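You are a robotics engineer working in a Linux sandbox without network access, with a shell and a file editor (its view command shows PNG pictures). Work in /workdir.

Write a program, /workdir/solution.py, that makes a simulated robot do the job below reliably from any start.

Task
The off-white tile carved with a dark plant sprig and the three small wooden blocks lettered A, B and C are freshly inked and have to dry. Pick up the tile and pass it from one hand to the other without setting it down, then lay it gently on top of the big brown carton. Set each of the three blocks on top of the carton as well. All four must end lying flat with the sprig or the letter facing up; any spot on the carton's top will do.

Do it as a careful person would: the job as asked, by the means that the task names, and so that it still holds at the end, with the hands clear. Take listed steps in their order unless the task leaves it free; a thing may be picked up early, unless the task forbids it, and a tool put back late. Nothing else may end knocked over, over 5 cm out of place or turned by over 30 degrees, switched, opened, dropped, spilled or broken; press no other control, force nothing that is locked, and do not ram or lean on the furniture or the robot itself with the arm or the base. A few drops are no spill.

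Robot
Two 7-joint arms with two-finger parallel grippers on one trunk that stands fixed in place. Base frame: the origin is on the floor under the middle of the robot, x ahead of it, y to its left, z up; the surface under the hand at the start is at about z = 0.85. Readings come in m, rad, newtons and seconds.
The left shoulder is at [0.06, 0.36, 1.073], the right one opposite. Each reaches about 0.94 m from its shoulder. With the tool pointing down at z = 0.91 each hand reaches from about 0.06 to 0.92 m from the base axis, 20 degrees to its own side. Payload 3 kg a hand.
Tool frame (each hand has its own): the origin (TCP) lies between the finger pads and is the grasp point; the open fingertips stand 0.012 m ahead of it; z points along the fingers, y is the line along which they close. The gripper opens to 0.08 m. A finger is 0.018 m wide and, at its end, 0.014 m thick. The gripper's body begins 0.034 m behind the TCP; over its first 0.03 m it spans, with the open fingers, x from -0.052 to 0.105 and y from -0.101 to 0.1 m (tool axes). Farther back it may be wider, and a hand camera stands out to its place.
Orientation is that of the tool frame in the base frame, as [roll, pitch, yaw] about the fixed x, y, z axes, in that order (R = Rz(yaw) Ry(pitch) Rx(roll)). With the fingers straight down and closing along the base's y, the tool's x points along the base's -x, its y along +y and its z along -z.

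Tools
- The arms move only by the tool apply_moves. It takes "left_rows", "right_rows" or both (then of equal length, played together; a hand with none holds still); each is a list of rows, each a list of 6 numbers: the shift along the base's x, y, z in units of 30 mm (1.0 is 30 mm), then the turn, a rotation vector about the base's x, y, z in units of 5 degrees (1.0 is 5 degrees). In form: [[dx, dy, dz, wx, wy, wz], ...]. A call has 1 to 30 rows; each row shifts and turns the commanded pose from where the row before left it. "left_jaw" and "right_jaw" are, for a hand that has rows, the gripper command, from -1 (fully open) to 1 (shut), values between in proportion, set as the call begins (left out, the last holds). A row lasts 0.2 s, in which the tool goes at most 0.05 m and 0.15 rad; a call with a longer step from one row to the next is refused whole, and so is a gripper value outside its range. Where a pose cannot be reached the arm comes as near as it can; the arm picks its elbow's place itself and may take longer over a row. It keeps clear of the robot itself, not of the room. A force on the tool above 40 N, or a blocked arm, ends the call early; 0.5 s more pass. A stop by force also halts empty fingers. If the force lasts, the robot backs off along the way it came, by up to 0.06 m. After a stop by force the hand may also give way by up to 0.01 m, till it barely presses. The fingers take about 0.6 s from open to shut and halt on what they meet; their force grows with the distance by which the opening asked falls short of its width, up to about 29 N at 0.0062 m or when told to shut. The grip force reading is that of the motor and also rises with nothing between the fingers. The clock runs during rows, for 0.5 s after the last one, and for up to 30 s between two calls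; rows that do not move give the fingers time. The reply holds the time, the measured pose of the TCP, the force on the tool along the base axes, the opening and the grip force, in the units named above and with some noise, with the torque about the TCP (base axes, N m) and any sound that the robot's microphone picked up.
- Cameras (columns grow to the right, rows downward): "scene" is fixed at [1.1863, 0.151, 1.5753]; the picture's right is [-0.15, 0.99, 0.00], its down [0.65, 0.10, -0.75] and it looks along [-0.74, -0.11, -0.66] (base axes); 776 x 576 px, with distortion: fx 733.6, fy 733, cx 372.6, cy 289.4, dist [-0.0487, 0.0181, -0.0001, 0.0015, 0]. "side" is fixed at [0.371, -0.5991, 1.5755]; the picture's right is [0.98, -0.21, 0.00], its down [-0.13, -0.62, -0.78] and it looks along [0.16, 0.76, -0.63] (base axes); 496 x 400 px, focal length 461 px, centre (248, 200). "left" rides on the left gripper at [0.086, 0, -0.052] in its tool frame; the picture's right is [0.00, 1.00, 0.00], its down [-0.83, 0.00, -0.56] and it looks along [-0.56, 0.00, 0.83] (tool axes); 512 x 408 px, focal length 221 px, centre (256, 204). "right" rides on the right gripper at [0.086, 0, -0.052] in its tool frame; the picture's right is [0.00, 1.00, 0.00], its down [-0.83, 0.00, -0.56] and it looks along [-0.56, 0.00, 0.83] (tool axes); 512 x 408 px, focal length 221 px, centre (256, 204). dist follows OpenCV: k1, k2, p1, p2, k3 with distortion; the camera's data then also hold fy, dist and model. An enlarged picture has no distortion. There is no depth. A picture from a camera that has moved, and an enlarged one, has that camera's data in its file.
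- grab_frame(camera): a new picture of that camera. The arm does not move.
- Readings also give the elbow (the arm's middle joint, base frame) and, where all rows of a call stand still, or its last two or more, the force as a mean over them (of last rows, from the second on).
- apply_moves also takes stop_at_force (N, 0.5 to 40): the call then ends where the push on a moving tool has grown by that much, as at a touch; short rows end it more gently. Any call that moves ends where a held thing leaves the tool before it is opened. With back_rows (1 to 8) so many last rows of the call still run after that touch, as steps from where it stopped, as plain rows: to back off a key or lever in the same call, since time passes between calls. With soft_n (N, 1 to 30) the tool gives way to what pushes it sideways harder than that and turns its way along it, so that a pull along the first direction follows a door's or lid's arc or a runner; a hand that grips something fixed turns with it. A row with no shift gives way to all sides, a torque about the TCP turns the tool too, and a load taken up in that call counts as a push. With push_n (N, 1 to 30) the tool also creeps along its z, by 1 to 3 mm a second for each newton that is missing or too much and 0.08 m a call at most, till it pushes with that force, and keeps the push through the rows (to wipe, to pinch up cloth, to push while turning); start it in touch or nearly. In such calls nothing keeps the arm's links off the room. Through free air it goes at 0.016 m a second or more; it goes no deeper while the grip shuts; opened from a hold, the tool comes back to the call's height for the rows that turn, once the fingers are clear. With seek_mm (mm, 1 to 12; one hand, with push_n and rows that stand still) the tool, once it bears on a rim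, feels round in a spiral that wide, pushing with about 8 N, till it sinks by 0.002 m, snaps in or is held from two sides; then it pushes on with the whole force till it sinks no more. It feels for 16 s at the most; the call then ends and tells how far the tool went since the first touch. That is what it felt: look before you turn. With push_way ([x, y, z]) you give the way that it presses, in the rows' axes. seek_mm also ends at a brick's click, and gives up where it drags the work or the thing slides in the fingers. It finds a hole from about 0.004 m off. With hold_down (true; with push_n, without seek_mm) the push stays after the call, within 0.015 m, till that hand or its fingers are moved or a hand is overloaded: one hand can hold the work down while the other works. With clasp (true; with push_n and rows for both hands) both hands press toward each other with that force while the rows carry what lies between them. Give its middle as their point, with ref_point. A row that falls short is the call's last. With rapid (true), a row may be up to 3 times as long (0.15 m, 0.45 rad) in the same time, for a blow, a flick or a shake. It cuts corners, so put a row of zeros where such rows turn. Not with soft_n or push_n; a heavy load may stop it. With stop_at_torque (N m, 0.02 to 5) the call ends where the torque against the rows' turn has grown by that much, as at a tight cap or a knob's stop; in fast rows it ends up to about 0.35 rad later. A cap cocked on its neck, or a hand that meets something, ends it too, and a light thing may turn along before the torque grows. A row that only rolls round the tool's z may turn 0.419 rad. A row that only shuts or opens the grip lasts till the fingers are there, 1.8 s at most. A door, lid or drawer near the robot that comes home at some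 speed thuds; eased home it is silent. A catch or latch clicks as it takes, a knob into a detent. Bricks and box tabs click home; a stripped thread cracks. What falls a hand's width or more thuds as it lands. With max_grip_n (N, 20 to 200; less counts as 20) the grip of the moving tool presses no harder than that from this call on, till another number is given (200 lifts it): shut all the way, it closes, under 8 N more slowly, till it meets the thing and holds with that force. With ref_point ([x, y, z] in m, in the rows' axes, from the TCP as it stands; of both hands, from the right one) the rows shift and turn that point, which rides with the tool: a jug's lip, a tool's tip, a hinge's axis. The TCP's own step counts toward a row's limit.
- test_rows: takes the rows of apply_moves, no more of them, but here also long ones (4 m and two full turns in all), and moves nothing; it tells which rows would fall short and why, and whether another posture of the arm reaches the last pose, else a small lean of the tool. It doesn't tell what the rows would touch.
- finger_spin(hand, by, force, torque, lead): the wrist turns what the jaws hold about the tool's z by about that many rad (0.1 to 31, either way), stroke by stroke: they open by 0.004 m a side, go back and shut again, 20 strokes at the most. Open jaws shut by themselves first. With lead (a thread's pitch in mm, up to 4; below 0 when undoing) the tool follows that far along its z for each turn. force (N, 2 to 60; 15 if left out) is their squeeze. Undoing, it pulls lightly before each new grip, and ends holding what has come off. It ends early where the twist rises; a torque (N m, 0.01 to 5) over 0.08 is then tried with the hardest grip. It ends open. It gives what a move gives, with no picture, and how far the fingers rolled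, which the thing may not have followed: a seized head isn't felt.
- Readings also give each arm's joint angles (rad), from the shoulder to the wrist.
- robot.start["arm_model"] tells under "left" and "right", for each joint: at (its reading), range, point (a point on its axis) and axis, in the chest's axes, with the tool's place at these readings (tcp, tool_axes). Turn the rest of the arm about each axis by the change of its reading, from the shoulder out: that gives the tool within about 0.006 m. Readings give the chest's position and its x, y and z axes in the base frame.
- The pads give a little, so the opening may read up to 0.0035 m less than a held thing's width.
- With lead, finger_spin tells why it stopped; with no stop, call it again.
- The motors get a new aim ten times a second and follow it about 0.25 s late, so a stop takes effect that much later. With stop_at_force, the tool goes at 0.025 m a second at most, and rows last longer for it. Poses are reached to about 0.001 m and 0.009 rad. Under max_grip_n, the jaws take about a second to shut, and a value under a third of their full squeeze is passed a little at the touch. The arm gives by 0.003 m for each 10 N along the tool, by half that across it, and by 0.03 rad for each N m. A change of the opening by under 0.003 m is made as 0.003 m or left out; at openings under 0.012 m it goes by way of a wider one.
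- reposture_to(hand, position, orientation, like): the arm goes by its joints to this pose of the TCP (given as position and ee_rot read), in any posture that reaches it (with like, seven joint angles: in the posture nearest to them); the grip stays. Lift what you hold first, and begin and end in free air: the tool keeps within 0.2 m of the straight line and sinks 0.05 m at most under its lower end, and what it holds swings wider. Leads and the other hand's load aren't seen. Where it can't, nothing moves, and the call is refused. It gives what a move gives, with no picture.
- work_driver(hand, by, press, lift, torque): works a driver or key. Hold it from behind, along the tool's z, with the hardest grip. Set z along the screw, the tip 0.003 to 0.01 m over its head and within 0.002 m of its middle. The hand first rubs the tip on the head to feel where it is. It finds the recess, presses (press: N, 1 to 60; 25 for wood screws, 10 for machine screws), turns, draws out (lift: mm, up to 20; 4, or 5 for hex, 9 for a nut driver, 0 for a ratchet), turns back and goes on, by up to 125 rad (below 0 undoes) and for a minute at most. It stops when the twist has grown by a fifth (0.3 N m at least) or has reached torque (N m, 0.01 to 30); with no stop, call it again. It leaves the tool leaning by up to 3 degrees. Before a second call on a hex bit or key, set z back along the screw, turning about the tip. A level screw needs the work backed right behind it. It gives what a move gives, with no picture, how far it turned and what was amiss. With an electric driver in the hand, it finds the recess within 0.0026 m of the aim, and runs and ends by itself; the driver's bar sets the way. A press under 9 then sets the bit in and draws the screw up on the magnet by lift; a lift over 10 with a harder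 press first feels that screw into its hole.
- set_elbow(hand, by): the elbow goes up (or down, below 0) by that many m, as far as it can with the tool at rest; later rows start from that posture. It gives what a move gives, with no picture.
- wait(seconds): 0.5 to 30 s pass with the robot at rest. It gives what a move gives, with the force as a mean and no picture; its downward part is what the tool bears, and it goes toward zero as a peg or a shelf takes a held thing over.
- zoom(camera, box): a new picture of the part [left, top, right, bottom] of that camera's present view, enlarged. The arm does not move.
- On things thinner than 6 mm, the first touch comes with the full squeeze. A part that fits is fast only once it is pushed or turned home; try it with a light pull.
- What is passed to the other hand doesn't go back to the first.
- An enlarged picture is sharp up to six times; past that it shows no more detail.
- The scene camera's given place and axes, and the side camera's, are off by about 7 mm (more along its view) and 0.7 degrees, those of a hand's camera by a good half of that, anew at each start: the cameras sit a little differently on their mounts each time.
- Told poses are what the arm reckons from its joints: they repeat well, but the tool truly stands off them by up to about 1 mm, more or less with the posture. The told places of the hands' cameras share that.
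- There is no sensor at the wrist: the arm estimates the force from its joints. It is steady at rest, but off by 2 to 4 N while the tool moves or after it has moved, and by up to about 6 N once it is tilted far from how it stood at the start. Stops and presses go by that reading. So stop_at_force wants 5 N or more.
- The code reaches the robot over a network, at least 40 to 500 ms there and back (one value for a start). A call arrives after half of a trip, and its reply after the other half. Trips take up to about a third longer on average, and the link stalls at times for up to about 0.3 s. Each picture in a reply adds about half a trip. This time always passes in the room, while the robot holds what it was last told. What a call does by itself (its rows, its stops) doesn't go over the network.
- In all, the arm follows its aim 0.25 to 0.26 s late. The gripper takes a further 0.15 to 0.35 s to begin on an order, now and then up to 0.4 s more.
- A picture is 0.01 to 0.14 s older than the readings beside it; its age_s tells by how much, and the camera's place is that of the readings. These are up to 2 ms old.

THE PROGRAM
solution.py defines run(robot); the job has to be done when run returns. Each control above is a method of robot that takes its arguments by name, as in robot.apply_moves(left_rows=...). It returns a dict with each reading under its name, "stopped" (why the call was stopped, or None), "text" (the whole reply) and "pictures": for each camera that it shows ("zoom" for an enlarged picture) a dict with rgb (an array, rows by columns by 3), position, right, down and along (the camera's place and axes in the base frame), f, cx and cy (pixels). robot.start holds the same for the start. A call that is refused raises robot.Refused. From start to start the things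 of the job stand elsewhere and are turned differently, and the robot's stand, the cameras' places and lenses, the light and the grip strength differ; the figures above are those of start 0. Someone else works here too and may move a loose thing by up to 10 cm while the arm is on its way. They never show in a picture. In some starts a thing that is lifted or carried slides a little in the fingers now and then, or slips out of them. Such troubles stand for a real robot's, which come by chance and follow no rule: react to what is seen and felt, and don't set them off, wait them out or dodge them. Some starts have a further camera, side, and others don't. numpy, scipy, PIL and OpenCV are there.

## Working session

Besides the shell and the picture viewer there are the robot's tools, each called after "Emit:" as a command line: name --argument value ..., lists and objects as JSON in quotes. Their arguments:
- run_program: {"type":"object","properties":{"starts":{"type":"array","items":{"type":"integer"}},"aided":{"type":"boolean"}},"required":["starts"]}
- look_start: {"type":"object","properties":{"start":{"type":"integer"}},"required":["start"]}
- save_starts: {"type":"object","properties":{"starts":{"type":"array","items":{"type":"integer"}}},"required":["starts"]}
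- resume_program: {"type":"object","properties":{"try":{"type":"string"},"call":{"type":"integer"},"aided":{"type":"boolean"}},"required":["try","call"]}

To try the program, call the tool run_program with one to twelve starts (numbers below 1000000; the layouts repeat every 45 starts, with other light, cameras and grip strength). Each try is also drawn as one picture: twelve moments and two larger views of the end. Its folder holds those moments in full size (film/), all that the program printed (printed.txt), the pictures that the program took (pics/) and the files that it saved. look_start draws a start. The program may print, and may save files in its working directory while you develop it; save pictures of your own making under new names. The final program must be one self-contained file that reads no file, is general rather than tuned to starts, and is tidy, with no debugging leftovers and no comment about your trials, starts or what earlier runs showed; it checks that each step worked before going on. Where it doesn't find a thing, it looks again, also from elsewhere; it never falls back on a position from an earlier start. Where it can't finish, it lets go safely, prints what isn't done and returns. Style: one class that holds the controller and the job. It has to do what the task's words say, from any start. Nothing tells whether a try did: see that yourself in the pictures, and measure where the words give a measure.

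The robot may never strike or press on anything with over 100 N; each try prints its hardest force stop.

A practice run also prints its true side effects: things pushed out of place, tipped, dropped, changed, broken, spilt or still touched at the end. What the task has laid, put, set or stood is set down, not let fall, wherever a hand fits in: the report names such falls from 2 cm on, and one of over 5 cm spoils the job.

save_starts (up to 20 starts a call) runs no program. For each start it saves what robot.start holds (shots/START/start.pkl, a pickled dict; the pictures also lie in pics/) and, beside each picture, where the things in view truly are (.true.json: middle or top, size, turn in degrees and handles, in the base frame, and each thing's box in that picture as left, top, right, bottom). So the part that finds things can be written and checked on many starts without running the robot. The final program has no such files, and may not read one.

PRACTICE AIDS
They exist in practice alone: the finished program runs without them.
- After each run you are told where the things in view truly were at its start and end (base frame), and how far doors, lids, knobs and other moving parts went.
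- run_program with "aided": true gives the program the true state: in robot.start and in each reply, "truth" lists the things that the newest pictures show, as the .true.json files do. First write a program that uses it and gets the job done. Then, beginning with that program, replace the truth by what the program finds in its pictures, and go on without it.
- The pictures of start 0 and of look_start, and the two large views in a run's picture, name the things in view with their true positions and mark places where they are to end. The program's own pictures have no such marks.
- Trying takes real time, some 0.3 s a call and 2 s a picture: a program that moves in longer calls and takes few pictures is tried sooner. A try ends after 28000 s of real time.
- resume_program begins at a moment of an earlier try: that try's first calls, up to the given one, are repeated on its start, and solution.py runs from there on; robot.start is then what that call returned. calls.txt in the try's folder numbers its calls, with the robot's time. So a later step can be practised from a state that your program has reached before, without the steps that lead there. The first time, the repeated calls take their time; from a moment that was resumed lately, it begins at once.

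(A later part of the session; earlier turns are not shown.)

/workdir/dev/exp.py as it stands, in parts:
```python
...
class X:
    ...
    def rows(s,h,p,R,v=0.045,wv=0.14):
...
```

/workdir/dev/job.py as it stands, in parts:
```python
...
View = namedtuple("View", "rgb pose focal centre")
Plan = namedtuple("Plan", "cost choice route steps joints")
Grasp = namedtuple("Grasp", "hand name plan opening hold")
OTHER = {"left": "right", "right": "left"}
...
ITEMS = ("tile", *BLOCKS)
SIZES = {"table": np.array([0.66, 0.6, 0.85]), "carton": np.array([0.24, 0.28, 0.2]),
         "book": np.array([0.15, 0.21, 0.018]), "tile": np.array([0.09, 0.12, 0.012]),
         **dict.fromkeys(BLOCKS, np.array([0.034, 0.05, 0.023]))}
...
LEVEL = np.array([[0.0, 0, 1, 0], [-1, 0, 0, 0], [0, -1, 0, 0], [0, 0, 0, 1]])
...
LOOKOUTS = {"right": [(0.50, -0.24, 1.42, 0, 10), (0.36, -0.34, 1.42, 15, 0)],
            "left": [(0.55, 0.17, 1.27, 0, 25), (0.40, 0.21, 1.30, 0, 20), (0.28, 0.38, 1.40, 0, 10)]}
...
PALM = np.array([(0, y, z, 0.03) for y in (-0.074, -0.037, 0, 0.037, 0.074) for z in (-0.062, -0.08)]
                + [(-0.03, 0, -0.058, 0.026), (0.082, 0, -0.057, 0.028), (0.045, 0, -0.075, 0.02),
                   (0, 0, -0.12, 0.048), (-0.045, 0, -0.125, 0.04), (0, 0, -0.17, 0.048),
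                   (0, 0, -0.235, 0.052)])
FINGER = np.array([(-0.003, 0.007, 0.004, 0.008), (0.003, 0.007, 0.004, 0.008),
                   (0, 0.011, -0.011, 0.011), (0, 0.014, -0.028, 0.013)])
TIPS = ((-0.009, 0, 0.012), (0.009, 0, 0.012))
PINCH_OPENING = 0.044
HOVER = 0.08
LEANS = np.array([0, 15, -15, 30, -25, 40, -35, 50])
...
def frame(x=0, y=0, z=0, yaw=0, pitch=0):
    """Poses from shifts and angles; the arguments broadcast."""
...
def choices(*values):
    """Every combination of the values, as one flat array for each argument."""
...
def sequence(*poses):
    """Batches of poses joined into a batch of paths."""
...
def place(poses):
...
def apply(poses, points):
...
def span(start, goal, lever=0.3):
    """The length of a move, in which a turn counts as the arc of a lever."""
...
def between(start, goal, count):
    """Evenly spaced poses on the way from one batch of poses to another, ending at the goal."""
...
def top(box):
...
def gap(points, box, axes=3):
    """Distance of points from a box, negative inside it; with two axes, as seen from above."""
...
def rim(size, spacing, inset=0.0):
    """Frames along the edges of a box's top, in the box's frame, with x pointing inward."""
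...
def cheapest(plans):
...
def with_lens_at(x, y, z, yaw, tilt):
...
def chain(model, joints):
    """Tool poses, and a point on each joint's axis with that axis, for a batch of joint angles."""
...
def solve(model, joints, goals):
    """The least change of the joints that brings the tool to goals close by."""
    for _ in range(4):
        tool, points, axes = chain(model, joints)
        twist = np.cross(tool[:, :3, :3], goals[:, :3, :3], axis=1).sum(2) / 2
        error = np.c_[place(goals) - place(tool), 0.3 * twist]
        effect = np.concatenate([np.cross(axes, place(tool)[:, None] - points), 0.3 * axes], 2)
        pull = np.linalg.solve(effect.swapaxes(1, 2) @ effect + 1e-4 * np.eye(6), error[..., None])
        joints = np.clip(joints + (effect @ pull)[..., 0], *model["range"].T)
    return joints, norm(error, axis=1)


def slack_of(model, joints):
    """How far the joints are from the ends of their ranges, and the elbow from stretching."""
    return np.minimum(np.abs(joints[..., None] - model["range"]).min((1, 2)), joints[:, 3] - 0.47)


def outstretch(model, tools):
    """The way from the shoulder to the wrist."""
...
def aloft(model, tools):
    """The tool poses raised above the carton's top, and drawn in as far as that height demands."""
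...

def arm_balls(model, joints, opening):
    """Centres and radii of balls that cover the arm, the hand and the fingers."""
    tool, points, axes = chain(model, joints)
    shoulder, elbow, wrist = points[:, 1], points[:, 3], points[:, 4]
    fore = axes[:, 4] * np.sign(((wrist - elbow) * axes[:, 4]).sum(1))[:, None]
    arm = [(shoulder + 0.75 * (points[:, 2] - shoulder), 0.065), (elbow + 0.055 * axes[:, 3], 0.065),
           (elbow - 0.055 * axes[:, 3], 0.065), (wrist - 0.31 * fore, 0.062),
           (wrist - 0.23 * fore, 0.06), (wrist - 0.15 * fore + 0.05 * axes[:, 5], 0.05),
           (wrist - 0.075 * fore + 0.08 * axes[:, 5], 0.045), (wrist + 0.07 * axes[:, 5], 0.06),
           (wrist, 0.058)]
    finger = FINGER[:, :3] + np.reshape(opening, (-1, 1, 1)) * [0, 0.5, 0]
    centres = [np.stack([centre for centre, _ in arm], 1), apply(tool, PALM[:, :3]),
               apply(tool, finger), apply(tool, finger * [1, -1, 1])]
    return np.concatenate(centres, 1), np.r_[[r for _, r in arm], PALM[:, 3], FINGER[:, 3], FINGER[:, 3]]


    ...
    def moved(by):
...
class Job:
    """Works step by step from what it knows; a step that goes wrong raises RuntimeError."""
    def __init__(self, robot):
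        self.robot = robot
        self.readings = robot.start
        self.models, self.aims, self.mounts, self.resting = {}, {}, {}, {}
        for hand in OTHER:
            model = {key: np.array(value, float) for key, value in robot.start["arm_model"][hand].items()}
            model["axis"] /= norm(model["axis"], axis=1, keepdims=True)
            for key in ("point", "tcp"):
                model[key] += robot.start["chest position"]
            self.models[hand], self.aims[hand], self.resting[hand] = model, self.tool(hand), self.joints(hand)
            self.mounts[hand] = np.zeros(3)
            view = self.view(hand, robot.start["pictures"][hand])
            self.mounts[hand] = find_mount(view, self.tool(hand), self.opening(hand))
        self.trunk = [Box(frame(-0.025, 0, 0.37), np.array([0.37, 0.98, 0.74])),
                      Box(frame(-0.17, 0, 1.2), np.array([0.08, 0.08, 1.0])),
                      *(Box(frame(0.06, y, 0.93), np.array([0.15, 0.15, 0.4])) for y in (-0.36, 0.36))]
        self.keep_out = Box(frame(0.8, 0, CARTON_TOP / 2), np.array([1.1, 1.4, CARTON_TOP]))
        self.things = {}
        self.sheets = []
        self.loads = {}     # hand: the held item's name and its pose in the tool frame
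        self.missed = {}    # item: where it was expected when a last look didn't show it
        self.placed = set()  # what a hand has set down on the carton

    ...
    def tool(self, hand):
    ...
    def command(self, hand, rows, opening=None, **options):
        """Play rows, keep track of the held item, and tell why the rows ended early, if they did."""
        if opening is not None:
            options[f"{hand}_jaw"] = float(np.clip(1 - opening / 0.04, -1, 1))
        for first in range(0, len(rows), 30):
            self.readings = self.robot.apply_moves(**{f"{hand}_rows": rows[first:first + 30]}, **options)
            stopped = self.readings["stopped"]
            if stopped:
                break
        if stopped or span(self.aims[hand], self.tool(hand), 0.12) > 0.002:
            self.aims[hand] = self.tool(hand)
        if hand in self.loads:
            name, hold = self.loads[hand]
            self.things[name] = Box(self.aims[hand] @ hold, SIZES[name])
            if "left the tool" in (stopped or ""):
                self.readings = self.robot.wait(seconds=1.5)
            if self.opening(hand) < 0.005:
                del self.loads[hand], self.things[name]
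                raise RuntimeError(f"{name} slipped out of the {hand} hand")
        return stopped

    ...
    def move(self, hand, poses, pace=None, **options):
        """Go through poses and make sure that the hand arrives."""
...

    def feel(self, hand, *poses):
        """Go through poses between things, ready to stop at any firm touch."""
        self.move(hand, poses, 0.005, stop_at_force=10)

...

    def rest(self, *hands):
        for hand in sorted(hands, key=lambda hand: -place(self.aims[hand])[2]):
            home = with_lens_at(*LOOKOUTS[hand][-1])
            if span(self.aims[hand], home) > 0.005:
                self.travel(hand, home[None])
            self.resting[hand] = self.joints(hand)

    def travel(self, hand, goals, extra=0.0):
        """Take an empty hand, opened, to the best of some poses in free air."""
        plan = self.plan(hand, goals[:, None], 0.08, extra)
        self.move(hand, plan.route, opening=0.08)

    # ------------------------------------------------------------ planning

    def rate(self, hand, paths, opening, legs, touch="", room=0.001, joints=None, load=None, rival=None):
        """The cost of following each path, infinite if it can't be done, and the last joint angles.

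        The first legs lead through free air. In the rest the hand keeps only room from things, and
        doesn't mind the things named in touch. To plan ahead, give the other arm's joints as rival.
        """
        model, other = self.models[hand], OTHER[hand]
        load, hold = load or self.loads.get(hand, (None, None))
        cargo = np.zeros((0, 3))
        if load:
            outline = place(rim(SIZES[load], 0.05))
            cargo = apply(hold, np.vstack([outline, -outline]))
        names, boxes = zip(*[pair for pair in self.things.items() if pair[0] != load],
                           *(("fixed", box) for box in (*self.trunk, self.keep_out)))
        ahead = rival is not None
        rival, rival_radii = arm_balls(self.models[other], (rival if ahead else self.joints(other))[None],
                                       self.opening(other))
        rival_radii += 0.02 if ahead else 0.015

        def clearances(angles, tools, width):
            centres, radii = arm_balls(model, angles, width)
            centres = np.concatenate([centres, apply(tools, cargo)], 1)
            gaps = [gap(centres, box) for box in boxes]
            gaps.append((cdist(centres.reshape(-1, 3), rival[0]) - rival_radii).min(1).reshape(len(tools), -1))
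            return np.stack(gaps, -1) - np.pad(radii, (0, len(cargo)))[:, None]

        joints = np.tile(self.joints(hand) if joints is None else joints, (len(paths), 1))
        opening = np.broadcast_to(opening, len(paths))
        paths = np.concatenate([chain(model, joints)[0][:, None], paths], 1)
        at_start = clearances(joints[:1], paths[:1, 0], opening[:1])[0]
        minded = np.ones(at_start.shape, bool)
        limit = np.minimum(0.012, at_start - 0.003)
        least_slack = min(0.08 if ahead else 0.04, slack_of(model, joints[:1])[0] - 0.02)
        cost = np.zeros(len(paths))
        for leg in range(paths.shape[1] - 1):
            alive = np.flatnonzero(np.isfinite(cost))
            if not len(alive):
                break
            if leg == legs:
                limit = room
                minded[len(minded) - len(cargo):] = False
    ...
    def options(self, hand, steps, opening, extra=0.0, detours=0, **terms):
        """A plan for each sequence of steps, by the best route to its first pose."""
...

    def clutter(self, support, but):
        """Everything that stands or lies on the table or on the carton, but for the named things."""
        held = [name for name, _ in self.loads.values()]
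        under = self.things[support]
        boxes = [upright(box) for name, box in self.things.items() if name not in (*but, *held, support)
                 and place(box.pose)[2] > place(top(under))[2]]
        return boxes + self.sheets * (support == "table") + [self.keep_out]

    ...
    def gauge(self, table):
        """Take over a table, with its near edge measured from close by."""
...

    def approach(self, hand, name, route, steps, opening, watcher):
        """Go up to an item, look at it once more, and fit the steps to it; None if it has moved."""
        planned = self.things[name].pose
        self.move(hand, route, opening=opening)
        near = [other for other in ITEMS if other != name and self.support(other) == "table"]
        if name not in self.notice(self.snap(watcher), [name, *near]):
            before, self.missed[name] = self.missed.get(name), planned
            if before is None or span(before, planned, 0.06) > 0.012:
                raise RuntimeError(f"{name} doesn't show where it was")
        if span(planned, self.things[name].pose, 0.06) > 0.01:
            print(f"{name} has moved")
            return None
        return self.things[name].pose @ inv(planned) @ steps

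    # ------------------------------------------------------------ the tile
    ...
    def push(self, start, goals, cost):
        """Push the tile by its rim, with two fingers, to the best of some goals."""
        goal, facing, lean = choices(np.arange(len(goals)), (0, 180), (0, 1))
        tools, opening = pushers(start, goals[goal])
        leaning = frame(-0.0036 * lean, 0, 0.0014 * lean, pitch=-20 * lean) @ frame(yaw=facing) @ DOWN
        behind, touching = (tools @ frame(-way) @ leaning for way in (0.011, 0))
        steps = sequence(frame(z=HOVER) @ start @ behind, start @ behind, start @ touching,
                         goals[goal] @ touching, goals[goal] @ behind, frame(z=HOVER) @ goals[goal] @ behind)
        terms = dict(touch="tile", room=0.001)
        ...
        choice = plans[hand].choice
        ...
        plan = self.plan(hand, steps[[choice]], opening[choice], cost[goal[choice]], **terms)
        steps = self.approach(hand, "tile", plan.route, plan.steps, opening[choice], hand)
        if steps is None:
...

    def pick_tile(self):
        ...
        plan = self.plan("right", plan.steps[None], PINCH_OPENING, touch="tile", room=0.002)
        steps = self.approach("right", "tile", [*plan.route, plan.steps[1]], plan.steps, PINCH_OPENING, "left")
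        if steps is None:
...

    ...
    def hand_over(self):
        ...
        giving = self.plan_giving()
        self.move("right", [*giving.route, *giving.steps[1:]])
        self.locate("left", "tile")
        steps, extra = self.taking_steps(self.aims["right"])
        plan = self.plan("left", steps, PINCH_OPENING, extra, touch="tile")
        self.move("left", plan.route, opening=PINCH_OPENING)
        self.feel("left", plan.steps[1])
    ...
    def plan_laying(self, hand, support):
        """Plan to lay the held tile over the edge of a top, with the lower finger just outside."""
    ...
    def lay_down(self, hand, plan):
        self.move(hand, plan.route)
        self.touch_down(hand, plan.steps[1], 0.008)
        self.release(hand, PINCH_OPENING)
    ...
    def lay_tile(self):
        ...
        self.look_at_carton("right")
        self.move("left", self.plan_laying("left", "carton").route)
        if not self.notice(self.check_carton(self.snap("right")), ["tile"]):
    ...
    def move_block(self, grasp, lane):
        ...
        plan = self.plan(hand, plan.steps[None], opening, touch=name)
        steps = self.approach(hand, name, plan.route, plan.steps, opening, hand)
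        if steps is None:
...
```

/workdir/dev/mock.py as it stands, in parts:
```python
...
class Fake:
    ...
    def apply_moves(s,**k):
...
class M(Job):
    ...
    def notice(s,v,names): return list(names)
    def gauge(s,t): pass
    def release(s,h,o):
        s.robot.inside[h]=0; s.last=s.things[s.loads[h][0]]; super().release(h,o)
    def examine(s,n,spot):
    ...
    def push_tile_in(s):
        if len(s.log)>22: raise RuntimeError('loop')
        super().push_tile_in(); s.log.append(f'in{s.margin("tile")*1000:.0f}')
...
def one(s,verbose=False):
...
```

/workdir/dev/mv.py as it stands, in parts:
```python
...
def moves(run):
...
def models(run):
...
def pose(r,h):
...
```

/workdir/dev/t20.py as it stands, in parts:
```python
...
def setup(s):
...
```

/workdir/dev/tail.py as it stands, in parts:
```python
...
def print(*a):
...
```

Emit:
run_program --starts '[0]' --aided true

```text
start 0: the program ran to its end; ended at 88 s after 27 calls; force stops 0; side effects: none; picture: runs/021_start0/film.png
truly, at the start (base frame, m): lino block middle [0.42, 0.078, 0.856], turned -144.0 degrees; stock carton middle [0.731, -0.126, 0.95], turned 94.0 degrees; type block middle [0.615, 0.217, 0.862], turned 10.0 degrees; type block middle [0.606, 0.325, 0.862], turned -59.0 degrees; type block middle [0.462, 0.301, 0.862], turned -128.0 degrees; etching paper middle [0.61, -0.11, 0.85], its own corners [[0.535, -0.205, 0.85], [0.685, -0.205, 0.85], [0.685, -0.015, 0.85], [0.535, -0.015, 0.85]], 100% lying open; edition book middle [0.4, -0.13, 0.859], turned 0.0 degrees; etching paper middle [0.42, -0.11, 0.85], its own corners [[0.345, -0.205, 0.85], [0.495, -0.205, 0.85], [0.495, -0.015, 0.85], [0.345, -0.015, 0.85]], 100% lying open
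truly, at the end (base frame, m): lino block middle [0.42, 0.078, 0.856], turned -144.0 degrees; stock carton middle [0.731, -0.126, 0.95], turned 94.0 degrees; type block middle [0.615, 0.217, 0.862], turned 10.0 degrees; type block middle [0.606, 0.325, 0.862], turned -59.0 degrees; type block middle [0.462, 0.301, 0.862], turned -128.0 degrees; painting middle [0.62, 0.73, 1.015], turned -180.0 degrees
truly, parts that move: easel ledge slides from 0 (shut) to 400 (open) mm: -0 at the start, -0 to -0 on the way, -0 at the end
off=0.01 sink=0.001 dq=0.78 L=0.27 ok dt=1.9 qerr=0.01 perr=0.0014 .0001, 1.0]]None
off=0.21 sink=0.000 dq=2.65 L=0.92 ok dt=4.4 qerr=0.02 perr=0.0015 None
off=0.03 sink=0.000 dq=1.98 L=0.36 ok dt=3.6 qerr=0.02 perr=0.0010 .0001, 1.0]]None
off=0.13 sink=0.000 dq=1.57 L=0.61 ok dt=2.9 qerr=0.03 perr=0.0012 003, -0.0003, 1.0]]None
off=0.07 sink=0.003 dq=1.19 L=0.43 ok dt=2.5 qerr=0.01 perr=0.0017 1.0]]None
off=0.19 sink=0.000 dq=2.78 L=0.68 ok dt=4.9 qerr=0.98 perr=0.0012 1.0]]None
off=0.07 sink=0.013 dq=3.35 L=0.43 ok dt=5.3 qerr=0.00 perr=0.0013 None
off=0.13 sink=0.060 dq=2.10 L=0.36 REF it found no way there; nothing moved
off=0.02 sink=0.000 dq=2.61 L=0.38 ok dt=4.5 qerr=0.02 perr=0.0013 1.0]]None
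off=0.07 sink=0.046 dq=2.47 L=0.29 ok dt=4.2 qerr=0.01 perr=0.0042 002, -0.0001, 1.0]]None
off=0.03 sink=0.000 dq=0.66 L=0.37 ok dt=1.7 qerr=0.01 perr=0.0021 1.0]]None
off=0.11 sink=0.040 dq=1.92 L=0.28 ok dt=3.4 qerr=0.05 perr=0.0009 1.0]]None
off=0.12 sink=0.063 dq=2.20 L=0.41 ok dt=3.8 qerr=0.05 perr=0.0010 1.0]]None
off=0.25 sink=0.176 dq=3.10 L=0.75 ok dt=4.5 qerr=1.55 perr=0.0017 0001, 0.0001, 1.0]]None
off=0.10 sink=0.003 dq=2.03 L=0.45 ok dt=3.8 qerr=0.00 perr=0.0017 None
off=0.15 sink=0.000 dq=1.69 L=0.46 ok dt=3.6 qerr=0.05 perr=0.0005 .0001, 1.0]]None
off=0.10 sink=0.000 dq=2.06 L=0.54 ok dt=1.7 qerr=1.72 perr=0.4121 .0002, 1.0]]
stops so far: 1
stopped (left hand): the arm was blocked; the commanded pose is now the measured onestopped (left hand): the arm was blocked; the commanded pose is now the measured one
off=0.15 sink=0.000 dq=2.22 L=0.61 ok dt=3.8 qerr=0.03 perr=0.0017 .0001, 1.0]]
stops so far: 1None
off=0.04 sink=0.027 dq=1.21 L=0.19 ok dt=2.4 qerr=0.08 perr=0.0011 .0001, 1.0]]
stops so far: 1None
off=0.14 sink=0.058 dq=2.38 L=0.45 ok dt=4.1 qerr=0.02 perr=0.0011 .0001, 1.0]]
stops so far: 1None
off=0.07 sink=0.031 dq=2.81 L=0.39 ok dt=4.5 qerr=0.05 perr=0.0006 tops so far: 1None
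off=0.08 sink=0.051 dq=1.99 L=0.42 ok dt=3.5 qerr=0.00 perr=0.0004 , 0.0, 1.0]]
stops so far: 1None
off=0.05 sink=0.000 dq=2.03 L=0.37 ok dt=3.5 qerr=0.03 perr=0.0011 tops so far: 1None
off=0.10 sink=0.055 dq=2.05 L=0.34 ok dt=3.6 qerr=0.00 perr=0.0014 .0001, 1.0]]
stops so far: 1None
off=0.05 sink=0.020 dq=0.83 L=0.42 ok dt=1.9 qerr=0.02 perr=0.0016 , 0.0, 1.0]]
stops so far: 1None
off=0.09 sink=0.039 dq=2.23 L=0.57 REF it found no way there; nothing moved
```

```bash
cd /workdir/dev; python - <<'E'
s=open('job.py').read()
s=s.replace("""    arm = [(shoulder + 0.75 * (points[:, 2] - shoulder), 0.065), (elbow + 0.055 * axes[:, 3], 0.065),
           (elbow - 0.055 * axes[:, 3], 0.065), (wrist - 0.31 * fore, 0.062),
""","""    arm = [(shoulder + 0.055 * axes[:, 1], 0.07), (shoulder - 0.055 * axes[:, 1], 0.07),
           (shoulder + 0.75 * (points[:, 2] - shoulder), 0.065), (elbow + 0.055 * axes[:, 3], 0.065),
           (elbow - 0.055 * axes[:, 3], 0.065), (wrist - 0.31 * fore, 0.062),
""")
s=s.replace("""        minded = np.ones(at_start.shape, bool)
""","""        minded = np.ones(at_start.shape, bool)
        minded[:2] = False  # the shoulder stays where it is
""")
open('job.py','w').write(s)
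E
cat > t26.py <<'E'
from t20 import *
def seeded(J,hand,steps,opening,n=24,**terms):
    m=J.models[hand]; rng=np.random.default_rng(0); best=np.full(len(steps),np.inf); Q=np.zeros((len(steps),7))
    for k in range(n):
        q=np.tile(np.clip(J.resting[hand]+rng.normal(0,1,7)*[0.8,0.6,0.8,0.3,1.2,0.6,1.2],*m['range'].T),(len(steps),1))
        for tools in between(chain(m,q)[0],steps[:,0],12): q,e=solve(m,q,tools)
        q,e=solve(m,q,steps[:,0])
        for i in np.flatnonzero((e<0.001)&(slack_of(m,q)>0.1)):
            c,r=arm_balls(m,q[i:i+1],opening)
            if min((gap(c[0,2:],b)-r[2:]).min() for b in [*J.things.values(),*J.trunk])<0.012: continue
            cost,_=J.rate(hand,steps[i:i+1,1:],opening,0,joints=q[i],**terms)
            if cost[0]<best[i]: best[i]=cost[0]; Q[i]=q[i]
    return best,Q
if __name__=='__main__':
  for s in (38,1):
    J=setup(s)
    for n in ITEMS: J.things.pop(n)
    tb=J.things['table']; print(s,place(tb.pose))
    ys=np.arange(-0.04,0.25,0.04); hs=np.arange(-50,61,10)
    for hand in OTHER:
      for roll in (0,180):
        y,h=choices(ys,hs)
        grips=top(tb)@frame(-0.33-0.024,y,0.006,h)@LEVEL@frame(yaw=roll)
        ready=grips@frame(z=-0.045)
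        steps=sequence(frame(z=0.15)@ready,ready,grips,frame(z=0.15)@grips)
        P=J.options(hand,steps,PINCH_OPENING,0.0,touch='tile',room=0.002,rival=J.resting[OTHER[hand]])
        C=np.array([p.cost for p in P]).reshape(len(ys),-1)
        D=seeded(J,hand,steps,PINCH_OPENING,10,touch='tile',room=0.002,rival=J.resting[OTHER[hand]])[0].reshape(len(ys),-1)
        print(hand,'roll',roll,' '.join(f'{a:4d}' for a in hs))
        for yy,r,r2 in zip(ys,C,D):
            if np.isfinite(r).any() or np.isfinite(r2).any(): print(f'{yy:6.2f}      ',' '.join(f'{c:4.1f}' if np.isfinite(c) else ('   s' if np.isfinite(d) else '   .') for c,d in zip(r,r2)))
E
time python t26.py
```

```text
38 [0.67  0.05  0.425]
left roll 0  -50  -40  -30  -20  -10    0   10   20   30   40   50   60
 -0.04          .    .    .    .    s    s    s    s    s    .    .    .
  0.00          .    .    .    .    .    s    s    s    s    .    .    .
  0.04          .    .    .    .    .    .    s    s    s    .    .    .
  0.08          .    .    .    .    .    .    .    s    s    .    .    .
  0.12          .    .    .    .    .    .    .    .    s    .    .    .
left roll 180  -50  -40  -30  -20  -10    0   10   20   30   40   50   60
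 -0.04          .    .    .    .    s    s    s    s    s    s    s    .
  0.00          .    .    .    .    .  2.5    s    s    s    s    s    .
  0.04          .    .    .    .    .    .  2.5    s    s    s  1.3    .
  0.08          .    .    .    .    .    .    .    s    s    s  1.2    .
  0.12          .    .    .    .    .    .    .    .    s    s  1.2    .
  0.16          .    .    .    .    .    .    .    .    .    s  1.5    .
  0.20          .    .    .    .    .    .    .    .    .    .  2.1    .
right roll 0  -50  -40  -30  -20  -10    0   10   20   30   40   50   60
 -0.04          .    s    s    s    s    s    s    s    s    .    .    .
  0.00          .    .    s    s    s    s    s    s    s    .    .    .
  0.04          .    .    .    s    s    s    s    s    s    .    .    .
  0.08          .    .    .    .    s    s    s    s    s    .    .    .
  0.12          .    .    .    .    .    s    s    s    s    .    .    .
  0.16          .    .    .    .    .    .    s    s    s    .    .    .
  0.20          .    .    .    .    .    .    .    .    s    .    .    .
right roll 180  -50  -40  -30  -20  -10    0   10   20   30   40   50   60
 -0.04          .    .    s    s    s    s    s    s    .    .    .    .
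  0.00          .    .    s    s    s    s    s    s    s    s    .    .
  0.04          .    .    .    s    s    s    s    s    s    s    .    .
  0.08          .    .    .    .    s    s    s    s    s    s    .    .
  0.12          .    .    .    .    .    s    s    s    s    s    .    .
  0.16          .    .    .    .    .    .    s    s    s    s    .    .
  0.20          .    .    .    .    .    .    .    s    s    s    .    .
  0.24          .    .    .    .    .    .    .    .    s    s    .    .
1 [0.62  0.    0.425]
left roll 0  -50  -40  -30  -20  -10    0   10   20   30   40   50   60
 -0.04          .    .    s    s    s    s    s    s    .    .    .    .
  0.00          .    .    .    .    s    s    s    s    s    .    .    .
  0.04          .    .    .    .    .    s    s    s    s    .    .    .
  0.08          .    .    .    .    .    s    s    s    s    .    .    .
  0.12          .    .    .    .    .    .    s    s    s    .    .    .
  0.16          .    .    .    .    .    .    .    .    s    .    .    .
left roll 180  -50  -40  -30  -20  -10    0   10   20   30   40   50   60
 -0.04          .    .    s    s    s    s    s    .    .    .    .    .
  0.00          .    .    .    .  2.6    s    s    s    .    .    .    .
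  0.04          .    .    .    .    .  2.5    s    s    s    s    .    .
  0.08          .    .    .    .    .    s  2.4    s    s    s    s    .
  0.12          .    .    .    .    .    .    s  2.2  1.9    s    s    .
  0.16          .    .    .    .    .    .    .    .  2.1    s    s    .
  0.20          .    .    .    .    .    .    .    .    .  2.3    s    .
  0.24          .    .    .    .    .    .    .    .    .    .    s    .
right roll 0  -50  -40  -30  -20  -10    0   10   20   30   40   50   60
 -0.04          s    s    s    s  1.6  2.5    .    .    .    .    .    .
  0.00          .    s    s    s    s  1.6  2.6    .    .    .    .    .
  0.04          .    .    s    s    s    s  1.9    s    s    .    .    .
  0.08          .    .    .    s    s    s    s    s    s    .    .    .
  0.12          .    .    .    .    s    s    s    s    s    .    .    .
  0.16          .    .    .    .    .    s    s    s    s    .    .    .
  0.20          .    .    .    .    .    .    s    s    s    .    .    .
  0.24          .    .    .    .    .    .    .    .    s    .    .    .
right roll 180  -50  -40  -30  -20  -10    0   10   20   30   40   50   60
 -0.04          .    .    s    s    s    s    .    .    .    .    .    .
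  0.00          .    .    s    s    s    s    s    .    .    .    .    .
  0.04          .    .    s    s    s    s    s    s    s    .    .    .
  0.08          .    .    .    s    s    s    s    s    s    s    .    .
  0.12          .    .    .    .    s    s    s    s    s    s    .    .
  0.16          .    .    .    .    .    s    s    s    s    s    .    .
  0.20          .    .    .    .    .    .    .    s    s    s    .    .
  0.24          .    .    .    .    .    .    .    .    .    s    .    .
real	0m38.803s
user	0m28.302s
sys	0m0.152s
```

```bash
cd /workdir/dev; cp job.py job_v3.py; python - <<'E'
from mv import *
m=models('../runs/020_start157')
print(m['left']['range'].T); print(m['right']['range'].T)
import glob
Q=np.array([mm[3][h+'_joint angles'] for r in ('../runs/020_start157','../runs/020_start107') for mm in moves(r) if 'left_joint angles' in mm[3] for h in OTHER])
print(Q.min(0),Q.max(0))
E
grep -n -A22 "def pushing_steps" job_v2.py; grep -n -A16 "def push_tile_in" job_v2.py
```

```text
[[-2.86 -1.73 -2.86  0.1  -2.86 -0.58 -3.65]
 [ 2.86  1.73  2.86  3.04  2.86  3.12  2.08]]
[[-2.86 -1.73 -2.86  0.1  -2.86 -0.58 -3.65]
 [ 2.86  1.73  2.86  3.04  2.86  3.12  2.08]]
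[-2.55 -1.27 -0.7   0.5  -2.43  0.48 -3.03] [1.18 1.14 2.5  2.87 2.35 2.39 1.89]
989:    def pushing_steps(self, tile):
990-        """Ways to push the tile onto the carton with shut fingertips, and their costs."""
991-        yaw, pitch, way = choices((0, 90, 180, -90), (20, 30), np.arange(0.01, 0.08, 0.007))
992-        half = np.where(yaw % 180, SIZES["tile"][1], SIZES["tile"][0]) / 2
993-        along = tile @ frame(yaw=yaw)
994-        touching = along @ frame(-half - 0.009, 0, 0.0145, 0, pitch) @ LEVEL
995-        forward = frame(*(along[:, :3, 0] * way[:, None]).T)
996-        behind = frame(*(along[:, :3, 0] * -0.02).T)
997-        corners = apply(forward @ tile, place(rim(SIZES["tile"], 0.03)))
998-        margin = -gap(corners, self.things["carton"], 2).max(1)
999-        free = footprint_gaps(forward @ tile, SIZES["tile"], self.clutter("carton", ["tile"])).min(1) > 0.005
1000-        extra = np.where(free & (margin > 0.002), 150 * np.maximum(0.014 - margin, 0) + way, np.inf)
1001-        return sequence(behind @ touching, forward @ touching, behind @ touching), extra
1002-
1003-    def push_tile_in(self):
1004-        steps, extra = self.pushing_steps(self.things["tile"].pose)
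1005-        self.command("left", [[0] * 6], opening=0)
1006-        plan = self.plan("left", steps, 0.0, extra, touch="tile")
1007-        self.move("left", plan.route, 0.02)
1008-        self.feel("left", plan.steps[1])
1009-        self.move("left", plan.steps[2:], 0.02)
1010-        if not self.notice(self.snap("right"), ["tile"]):
1011-            self.locate("right", "tile")
1003:    def push_tile_in(self):
1004-        steps, extra = self.pushing_steps(self.things["tile"].pose)
1005-        self.command("left", [[0] * 6], opening=0)
1006-        plan = self.plan("left", steps, 0.0, extra, touch="tile")
1007-        self.move("left", plan.route, 0.02)
1008-        self.feel("left", plan.steps[1])
1009-        self.move("left", plan.steps[2:], 0.02)
1010-        if not self.notice(self.snap("right"), ["tile"]):
1011-            self.locate("right", "tile")
1012-
1013-    # ------------------------------------------------------------ the blocks
1014-
1015-    def plan_setting(self, hand, name, hold, opening, lane, **terms):
1016-        """The best plan to set a block on the carton or, given a lane to keep free, on the table."""
1017-        support = "carton" if lane is None else "table"
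1018-        box = self.things[support]
1019-        x, y = spots_on(box, 0.03 if lane is None else 0.04, 0.045)
```

```bash
cd /workdir/dev; python - <<'E'
s=open('job.py').read()
def rep(a,b,n=1):
    global s
    assert s.count(a)==n,(s.count(a),a)
    s=s.replace(a,b)
def cut(a,b,new):
    global s
    i=s.index(a); j=s.index(b,i); s=s[:i]+new+s[j:]
rep('Plan = namedtuple("Plan", "cost choice route steps joints")','Plan = namedtuple("Plan", "cost choice posture route steps joints")')
rep('''def slack_of(model, joints):''','''def postures_at(model, seeds, tools):
    """Joint angles for tool poses, each found by starting from a seed, and their errors."""
    for poses in between(chain(model, seeds)[0], tools, 12):
        seeds, error = solve(model, seeds, poses)
    return seeds, error


def slack_of(model, joints):''')
cut('def arm_balls(','    tool, points, axes = chain(model, joints)\n    shoulder','''def arm_balls(model, joints, opening, cargo=np.zeros((0, 3))):
    """Centres and radii of balls that cover the arm, from the shoulder to the fingers and their cargo."""
''')
rep('''               apply(tool, finger), apply(tool, finger * [1, -1, 1])]
    return np.concatenate(centres, 1), np.r_[[r for _, r in arm], PALM[:, 3], FINGER[:, 3], FINGER[:, 3]]
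''','''               apply(tool, finger), apply(tool, finger * [1, -1, 1]), apply(tool, cargo)]
    radii = np.r_[[radius for _, radius in arm], PALM[:, 3], FINGER[:, 3], FINGER[:, 3], np.zeros(len(cargo))]
    return np.concatenate(centres, 1), radii
''')
rep('''            self.models[hand], self.aims[hand], self.resting[hand] = model, self.tool(hand), self.joints(hand)
''','''            self.models[hand], self.aims[hand] = model, self.tool(hand)
            (self.resting[hand],), _ = postures_at(model, self.joints(hand)[None], with_lens_at(*LOOKOUTS[hand][-1])[None])
''')
rep('''        self.things = {}
''','''        self.chance = np.random.default_rng(0)
        self.things = {}
''')
cut('''        """Play rows, keep track''','''        if stopped or span(self.aims''','''        """Play rows, and tell why they ended early, if they did."""
        if opening is not None:
            options[f"{hand}_jaw"] = float(np.clip(1 - opening / 0.04, -1, 1))
        for first in range(0, len(rows), 30):
            self.readings = self.robot.apply_moves(**{f"{hand}_rows": rows[first:first + 30]}, **options)
            if self.readings["stopped"]:
                break
        return self.take_stock(hand)

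    def take_stock(self, hand):
        """After a move, keep track of the hand and of what it holds, and tell what stopped it."""
        stopped = self.readings["stopped"]
''')
rep('''    def feel(self, hand, *poses):''','''    def swing(self, hand, posture):
        """Take an arm by its joints to a posture, round whatever is in the way."""
        for angles in self.plan_swing(hand, posture):
            (self.aims[hand],), _, _ = chain(self.models[hand], angles[None])
            turn = Rotation.from_matrix(self.aims[hand][:3, :3]).as_euler("xyz")
            self.readings = self.robot.reposture_to(hand=hand, position=place(self.aims[hand]).tolist(),
                                                    orientation=turn.tolist(), like=angles.tolist())
            stopped = self.take_stock(hand)
            if stopped or np.abs(self.joints(hand) - angles).max() > 0.25:
                raise RuntimeError(f"the {hand} arm didn't take its posture: {stopped or 'out of reach'}")

    def begin(self, hand, plan, opening=None):
        """Go to the first step of a plan."""
        if plan.posture is not None:
            self.swing(hand, plan.posture)
        self.move(hand, plan.route, opening=opening)

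    def feel(self, hand, *poses):''')
cut('''    def rest(self, *hands):''','''    def clutter(self''','''    def rest(self, *hands):
        for hand in sorted(hands, key=lambda hand: -place(self.aims[hand])[2]):
            home = with_lens_at(*LOOKOUTS[hand][-1])
            if span(self.aims[hand], home) > 0.005:
                plan = self.plan(hand, home[None, None], 0.08)
                if plan.posture is not None or np.abs(plan.joints - self.resting[hand]).max() > 0.5:
                    plan = plan._replace(posture=self.resting[hand], route=[home])
                self.begin(hand, plan, 0.08)

    def travel(self, hand, goals, extra=0.0):
        """Take an empty hand, opened, to the best of some poses in free air."""
        self.begin(hand, self.plan(hand, goals[:, None], 0.08, extra), 0.08)

    # ------------------------------------------------------------ planning

    def surroundings(self, hand, load=None, rival=None):
        """The names of what an arm could hit, the points of its cargo, and a function that tells, for
        joint angles and an opening, how far each ball of the arm is from each of those things."""
        other = OTHER[hand]
        load, hold = load or self.loads.get(hand, (None, None))
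        cargo = np.zeros((0, 3))
        if load:
            outline = place(rim(SIZES[load], 0.05))
            cargo = apply(hold, np.vstack([outline, -outline]))
        names, boxes = zip(*[pair for pair in self.things.items() if pair[0] != load],
                           *(("fixed", box) for box in (*self.trunk, self.keep_out)))
        angles, margin = (self.joints(other), 0.015) if rival is None else (rival, 0.02)
        (rivals,), rival_radii = arm_balls(self.models[other], angles[None], self.opening(other))

        def clearances(joints, opening):
            centres, radii = arm_balls(self.models[hand], joints, opening, cargo)
            gaps = [gap(centres, box) for box in boxes]
            gaps.append((cdist(centres.reshape(-1, 3), rivals) - rival_radii - margin).min(1).reshape(len(joints), -1))
            return (np.stack(gaps, -1) - radii[:, None])[:, 2:]  # the shoulder goes nowhere

        return names, cargo, clearances

    def rate(self, hand, postures, paths, opening, legs, touch="", room=0.001, joints=None, **terms):
        """The cost of following each path from a posture, infinite if it can't be done, and the last angles.

        The first legs lead through free air. In the rest the hand keeps only room from things, and
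        doesn't mind the things named in touch. To plan ahead, give the arm's joints, its load or the
        other arm's joints (rival) as they will be.
        """
        model, postures = self.models[hand], postures.copy()
        names, cargo, clearances = self.surroundings(hand, **terms)
        joints = (self.joints(hand) if joints is None else joints)[None]
        paths = np.concatenate([chain(model, postures)[0][:, None], paths], 1)
        limit = np.minimum(0.012, clearances(joints, opening[:1])[0] - 0.003)
        minded = np.ones(limit.shape, bool)
        least_slack = min(0.08 if "rival" in terms else 0.04, slack_of(model, joints)[0] - 0.02)
        cost = np.zeros(len(paths))
        for leg in range(paths.shape[1] - 1):
            alive = np.flatnonzero(np.isfinite(cost))
            if not len(alive):
                break
            if leg == legs:
                limit = room
                minded[len(minded) - len(cargo):] = False
                minded[:, np.flatnonzero(np.isin(names, touch))] = False
            start, goal, angles = paths[alive, leg], paths[alive, leg + 1], postures[alive]
            least, slack, fine = np.inf, np.inf, True
            for tools in between(start, goal, int(span(start, goal).max() / 0.04) + 1):
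                before = angles
                angles, error = solve(model, angles, tools)
                fine &= (error < 0.002) & (np.abs(angles - before).max(1) < 0.8)
                slack = np.minimum(slack, slack_of(model, angles))
                least = np.minimum(least, np.where(minded, clearances(angles, opening[alive]), np.inf))
            fine &= (slack > least_slack) & (least > limit).all((1, 2))
            price = (0.15 * norm(angles - postures[alive], axis=1) + 0.8 * np.exp(-slack.clip(0) / 0.15)
                     + 0.2 * np.exp(-least.clip(0) / 0.008).sum((1, 2)))
            cost[alive] += np.where(fine, price, np.inf)
            postures[alive] = angles
        return cost, postures

    def shaken(self, hand, joints):
        """Joint angles scattered about the given ones."""
        low, high = self.models[hand]["range"].T
        return np.clip(joints + self.chance.normal(0, SCATTER, joints.shape), low + 0.3, high - 0.3)

    def options(self, hand, steps, opening, extra=0.0, **terms):
        """A plan for each sequence of steps, by the best route to its first pose.

        If straight lines lead to none of them, the arm is to swing into another posture first.
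        """
        model, joints = self.models[hand], terms.get("joints", self.joints(hand))
        extra, opening = np.broadcast_to(extra, len(steps)), np.broadcast_to(opening, len(steps))
        plans = [Plan(np.inf, i, None, None, steps[i], None) for i in range(len(steps))]
        hopeful = np.isfinite(extra) & (norm(outstretch(model, steps), axis=-1).max(1) < 0.82)

        def try_out(tries, route, postures=None):
            if len(tries):
                starts = np.tile(joints, (len(tries), 1)) if postures is None else postures
                paths = np.concatenate([route, steps[:, 1:]], 1)[tries]
                costs, ends = self.rate(hand, starts, paths, opening[tries], route.shape[1], **terms)
                costs += extra[tries] + 0.15 * norm(starts - joints, axis=1) + 2 * (postures is not None)
                for i, cost, start, end in zip(tries, costs, starts, ends):
                    if cost < plans[i].cost:
                        plans[i] = Plan(cost, i, None if postures is None else start, route[i], steps[i], end)

        there = steps[:, 0]
        up, over = aloft(model, chain(model, joints[None])[0]), aloft(model, there)
        for route in (sequence(there), sequence(up, there), sequence(up, over, there)):
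            try_out(np.flatnonzero(hopeful & ([plan.cost for plan in plans] > extra + 1.5)), route)
        if hopeful.any() and np.isinf(cheapest(plans).cost):
            tries = np.repeat(np.flatnonzero(hopeful), 4 + 300 // hopeful.sum())
            seeds = self.shaken(hand, np.tile(self.resting[hand], (len(tries), 1)))
            postures, error = postures_at(model, seeds, there[tries])
            good = (error < 0.001) & (slack_of(model, postures) > 0.15)
            try_out(tries[good], sequence(there), postures[good])
        return plans

    def plan(self, hand, steps, opening, extra=0.0, **terms):
        best = cheapest(self.options(hand, steps, opening, extra, **terms))
        if np.isinf(best.cost):
            raise RuntimeError(f"no safe way for the {hand} hand")
        return best

    def plan_swing(self, hand, posture):
        """Joint angles in short stages along the shortest clear way to a posture."""
        start, (_, _, clearances) = self.joints(hand), self.surroundings(hand)
        limit = np.minimum(0.03, clearances(np.array([start, posture]), 0.08).min(0) - 0.004)
        middle = (start + posture) / 2
        vias = np.vstack([middle, self.shaken(hand, np.linspace(middle, self.resting[hand], 600))])
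        ways = np.concatenate([np.linspace(start, vias, 30, axis=1), np.linspace(vias, posture, 30, axis=1)], 1)
        tracks = place(chain(self.models[hand], ways.reshape(-1, 7))[0]).reshape(len(ways), -1, 3)
        lengths = norm(np.diff(tracks, axis=1), axis=2).sum(1)
        for i in np.argsort(lengths + 0.2 * norm(np.diff(ways, axis=1), axis=2).sum(1)):
            if lengths[i] < lengths.min() + 0.8 and (clearances(ways[i], 0.08) > limit).all():
                return np.vstack([np.linspace(a, b, 2 + int(np.abs(b - a).max() / 0.6))[1:]
                                  for a, b in ((start, vias[i]), (vias[i], posture))])
        raise RuntimeError(f"no safe way for the {hand} arm to change its posture")

''')
rep('PINCH_OPENING = 0.044\n','SCATTER = np.array([0.8, 0.5, 0.8, 0.4, 1.2, 0.5, 1.2])\nPINCH_OPENING = 0.044\n')
rep('''    def approach(self, hand, name, route, steps, opening, watcher):
        """Go up to an item, look at it once more, and fit the steps to it; None if it has moved."""
        planned = self.things[name].pose
        self.move(hand, route, opening=opening)
''','''    def approach(self, hand, name, plan, opening, watcher):
        """Go up to an item, look at it once more, and fit the plan's steps to it; None if it has moved."""
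        planned = self.things[name].pose
        self.begin(hand, plan, opening)
''')
rep('''inv(planned) @ steps
''','''inv(planned) @ plan.steps
''')
rep('self.approach(hand, "tile", plan.route, plan.steps, opening[choice], hand)','self.approach(hand, "tile", plan, opening[choice], hand)')
rep('self.approach("right", "tile", [*plan.route, plan.steps[1]], plan.steps, PINCH_OPENING, "left")','self.approach("right", "tile", plan._replace(route=[*plan.route, plan.steps[1]]), PINCH_OPENING, "left")')
rep('''        self.move("right", [*giving.route, *giving.steps[1:]])
''','''        self.begin("right", giving._replace(route=[*giving.route, *giving.steps[1:]]))
''')
rep('self.move("left", plan.route, opening=PINCH_OPENING)','self.begin("left", plan, PINCH_OPENING)')
rep('        self.move(hand, plan.route)\n','        self.begin(hand, plan)\n',2)
rep('self.move("left", self.plan_laying("left", "carton").route)','self.begin("left", self.plan_laying("left", "carton"))')
rep('self.approach(hand, name, plan.route, plan.steps, opening, hand)','self.approach(hand, name, plan, opening, hand)')
open('job.py','w').write(s)

s=open('mock.py').read()
rep("TAB={17","""    def reposture_to(s,hand,position,orientation,like):
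        h=hand; m=s.J.models[h]; s.calls+=1; q=np.array([like]); a=frame(*position); a[:3,:3]=Rotation.from_euler('xyz',orientation).as_matrix()
        s.t+=1+1.3*np.abs(q[0]-s.r[h+'_joint angles']).max(); s.aim[h]=a
        s.r=dict(s.r); s.r[h+'_joint angles']=q[0]; s.r[h+'_position']=place(a); s.r[h+'_ee_rot']=orientation; s.r['stopped']=None
        return s.r
TAB={17""")
rep("    def gauge(s,t): pass\n","    def gauge(s,t): pass\n    def swing(s,h,p): n=s.robot.calls; super().swing(h,p); s.log.append('~'+h[0]+('R' if p is s.resting[h] else '')+('!' if h in s.loads else '')+str(s.robot.calls-n))\n")
s=s.replace("len(s.log)>22","len(s.log)>32")
open('mock.py','w').write(s)
E
time python mock.py 38 19 17 28 1 22
```

```text
38 cpu 19 sim 195 calls 86 slack 0.28 P P30/15 ~r4 r:tile(23) l:tile(-110) lay(-89,30) ~rR2 L in18 r:C >c r:A >c l:B ~l!8 >c ~lR6 | All four lie on the carton.
19 cpu 12 sim 123 calls 50 slack 0.16 P P226/20 r:tile(-1) l:tile(-165) ~r4 lay(-92,32) | Trouble: no safe way for the right hand; Not on the carton as asked: tile, A, B, C
17 cpu 21 sim 221 calls 93 slack 0.47 P P30/15 r:tile(-22) l:tile(-130) lay(-64,51) R in16 l:C >c ~lR6 ~r5 r:A >c ~rR5 l:B >t r:B >c | All four lie on the carton.
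28 cpu 18 sim 217 calls 88 slack 0.00 P P206/26 r:tile(-0) l:tile(-160) ~r4 lay(-90,40) R in17 r:B >c r:C >c r:A >c ~r8 ~r2 ~rR2 | Trouble: the right hand didn't arrive: out of reach; All four lie on the carton.
1 cpu 19 sim 181 calls 69 slack 0.29 P P223/15 r:tile(-18) l:tile(-108) lay(-94,39) R in17 r:B >c r:C >c r:A >c ~rR6 | All four lie on the carton.
22 cpu 25 sim 216 calls 89 slack 0.00 P P215/15 r:tile(-16) l:tile(-177) lay(-100,39) R in15 r:A >c r:C >c ~r6 r:B >c ~r8 ~r2 ~rR2 | Trouble: the right hand didn't arrive: out of reach; All four lie on the carton.
real	1m4.391s
user	1m41.183s
sys	0m0.840s
```

```bash
cd /workdir/dev; cat > t27.py <<'E'
from mock import *
import traceback
mv=Job.move
def move(s,h,poses,*a,**k):
    q0=s.joints(h); T0=s.aims[h]
    try: return mv(s,h,poses,*a,**k)
    except RuntimeError as e:
        print(e,[f.name for f in traceback.extract_stack()][-6:]); print('from',q0,'to',s.joints(h))
        m=s.models[h]; q=q0[None]; T=T0[None]
        for p in poses:
            for t in between(T,p[None],int(span(T[0],p)/0.04)+1): q,e=solve(m,q,t); print('  ',q[0],e.round(4),place(t[0]))
            T=p[None]
        raise
Job.move=move
for a in sys.argv[1:]: print(one(int(a)))
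E
python t27.py 28 22 | cut -c1-150
```

```text
the right hand didn't arrive: out of reach ['inspect', 'look_at_carton', 'look_at', 'travel', 'begin', 'move']
from [-0.265  1.115  1.171  0.814 -0.945  1.096 -3.203] to [-0.324  1.137  2.017  0.79  -1.575  2.198 -3.648]
   [-0.31   1.105  1.209  0.861 -0.929  1.105 -3.333] [0.] [ 0.889 -0.171  1.118]
   [-0.345  1.099  1.246  0.893 -0.914  1.123 -3.467] [0.] [ 0.882 -0.174  1.124]
   [-0.373  1.097  1.28   0.912 -0.899  1.15  -3.603] [0.] [ 0.875 -0.176  1.13 ]
   [-0.398  1.108  1.336  0.92  -0.912  1.194 -3.648] [0.026] [ 0.868 -0.179  1.136]
   [-0.417  1.141  1.426  0.916 -0.966  1.258 -3.648] [0.063] [ 0.861 -0.182  1.142]
   [-0.427  1.189  1.539  0.902 -1.05   1.339 -3.648] [0.097] [ 0.853 -0.185  1.148]
   [-0.423  1.241  1.66   0.88  -1.148  1.43  -3.648] [0.13] [ 0.846 -0.187  1.153]
   [-0.406  1.285  1.775  0.852 -1.243  1.522 -3.648] [0.163] [ 0.839 -0.19   1.159]
   [-0.382  1.317  1.874  0.819 -1.327  1.61  -3.648] [0.193] [ 0.832 -0.193  1.165]
   [-0.353  1.332  1.953  0.782 -1.395  1.689 -3.648] [0.222] [ 0.825 -0.196  1.171]
   [-0.323  1.333  2.011  0.739 -1.447  1.76  -3.648] [0.248] [ 0.817 -0.198  1.177]
   [-0.292  1.322  2.048  0.69  -1.485  1.823 -3.648] [0.269] [ 0.81  -0.201  1.183]
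   [-0.261  1.302  2.067  0.637 -1.513  1.878 -3.648] [0.286] [ 0.803 -0.204  1.188]
   [-0.232  1.276  2.073  0.585 -1.532  1.926 -3.648] [0.296] [ 0.796 -0.207  1.194]
   [-0.202  1.248  2.068  0.533 -1.547  1.969 -3.648] [0.3] [ 0.789 -0.209  1.2  ]
   [-0.174  1.218  2.058  0.481 -1.56   2.01  -3.648] [0.299] [ 0.782 -0.212  1.206]
   [-0.193  1.21   2.064  0.514 -1.56   2.05  -3.648] [0.297] [ 0.774 -0.215  1.212]
   [-0.283  1.239  2.091  0.677 -1.533  2.08  -3.648] [0.277] [ 0.767 -0.218  1.218]
   [-0.195  1.177  2.051  0.525 -1.572  2.117 -3.648] [0.28] [ 0.76  -0.22   1.223]
   [-0.206  1.17   2.042  0.555 -1.577  2.138 -3.648] [0.24] [ 0.753 -0.223  1.229]
   [-0.181  1.141  2.015  0.522 -1.596  2.163 -3.648] [0.216] [ 0.746 -0.226  1.235]
   [-0.181  1.123  1.996  0.531 -1.603  2.186 -3.648] [0.191] [ 0.738 -0.229  1.241]
   [-0.215  1.117  1.993  0.596 -1.597  2.206 -3.648] [0.166] [ 0.731 -0.232  1.247]
   [-0.26   1.115  1.997  0.679 -1.588  2.222 -3.648] [0.141] [ 0.724 -0.234  1.253]
28 cpu 16 sim 217 calls 88 slack 0.00 P P206/26 r:tile(-0) l:tile(-160) ~r4 lay(-90,40) R in17 r:B >c r:C >c r:A >c ~r8 ~r2 ~rR2 | Trouble: the right 
the right hand didn't arrive: out of reach ['inspect', 'look_at_carton', 'look_at', 'travel', 'begin', 'move']
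from [-0.041  1.019  0.703  0.696 -0.503  1.038 -3.301] to [-0.417  1.258  2.189  1.084 -1.574  2.253 -3.648]
   [-0.105  0.971  0.75   0.799 -0.49   1.02  -3.428] [0.] [ 0.891 -0.142  1.118]
   [-0.157  0.939  0.796  0.865 -0.476  1.021 -3.559] [0.] [ 0.882 -0.145  1.124]
   [-0.208  0.923  0.856  0.911 -0.481  1.039 -3.648] [0.013] [ 0.873 -0.148  1.13 ]
   [-0.27   0.936  0.967  0.938 -0.542  1.079 -3.648] [0.047] [ 0.864 -0.15   1.136]
   [-0.336  0.98   1.122  0.95  -0.654  1.142 -3.648] [0.076] [ 0.855 -0.153  1.142]
   [-0.389  1.05   1.299  0.951 -0.799  1.228 -3.648] [0.101] [ 0.846 -0.156  1.148]
   [-0.419  1.132  1.478  0.944 -0.955  1.33  -3.648] [0.126] [ 0.837 -0.159  1.153]
   [-0.425  1.211  1.645  0.933 -1.103  1.44  -3.648] [0.152] [ 0.828 -0.162  1.159]
   [-0.414  1.277  1.789  0.919 -1.23   1.547 -3.648] [0.179] [ 0.819 -0.165  1.165]
   [-0.395  1.324  1.907  0.905 -1.333  1.644 -3.648] [0.205] [ 0.81  -0.167  1.171]
   [-0.373  1.352  1.997  0.89  -1.41   1.731 -3.648] [0.23] [ 0.801 -0.17   1.177]
   [-0.353  1.364  2.063  0.874 -1.465  1.807 -3.648] [0.252] [ 0.792 -0.173  1.183]
   [-0.335  1.365  2.109  0.859 -1.503  1.873 -3.648] [0.27] [ 0.783 -0.176  1.188]
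   [-0.321  1.357  2.138  0.845 -1.529  1.931 -3.648] [0.284] [ 0.774 -0.179  1.194]
   [-0.311  1.345  2.156  0.834 -1.545  1.983 -3.648] [0.294] [ 0.766 -0.182  1.2  ]
   [-0.305  1.331  2.166  0.828 -1.556  2.03  -3.648] [0.299] [ 0.757 -0.185  1.206]
   [-0.302  1.315  2.17   0.829 -1.563  2.072 -3.648] [0.3] [ 0.748 -0.187  1.212]
   [-0.304  1.301  2.172  0.837 -1.567  2.111 -3.648] [0.296] [ 0.739 -0.19   1.218]
   [-0.31   1.287  2.172  0.853 -1.57   2.146 -3.648] [0.288] [ 0.73  -0.193  1.223]
   [-0.32   1.276  2.171  0.878 -1.572  2.178 -3.648] [0.277] [ 0.721 -0.196  1.229]
   [-0.333  1.266  2.172  0.909 -1.573  2.206 -3.648] [0.262] [ 0.712 -0.199  1.235]
   [-0.35   1.257  2.173  0.947 -1.574  2.232 -3.648] [0.244] [ 0.703 -0.202  1.241]
   [-0.369  1.249  2.176  0.989 -1.574  2.254 -3.648] [0.223] [ 0.694 -0.204  1.247]
   [-0.391  1.243  2.18   1.035 -1.574  2.274 -3.648] [0.199] [ 0.685 -0.207  1.253]
22 cpu 19 sim 216 calls 89 slack 0.00 P P215/15 r:tile(-16) l:tile(-177) lay(-100,39) R in15 r:A >c r:C >c ~r6 r:B >c ~r8 ~r2 ~rR2 | Trouble: the righ
```

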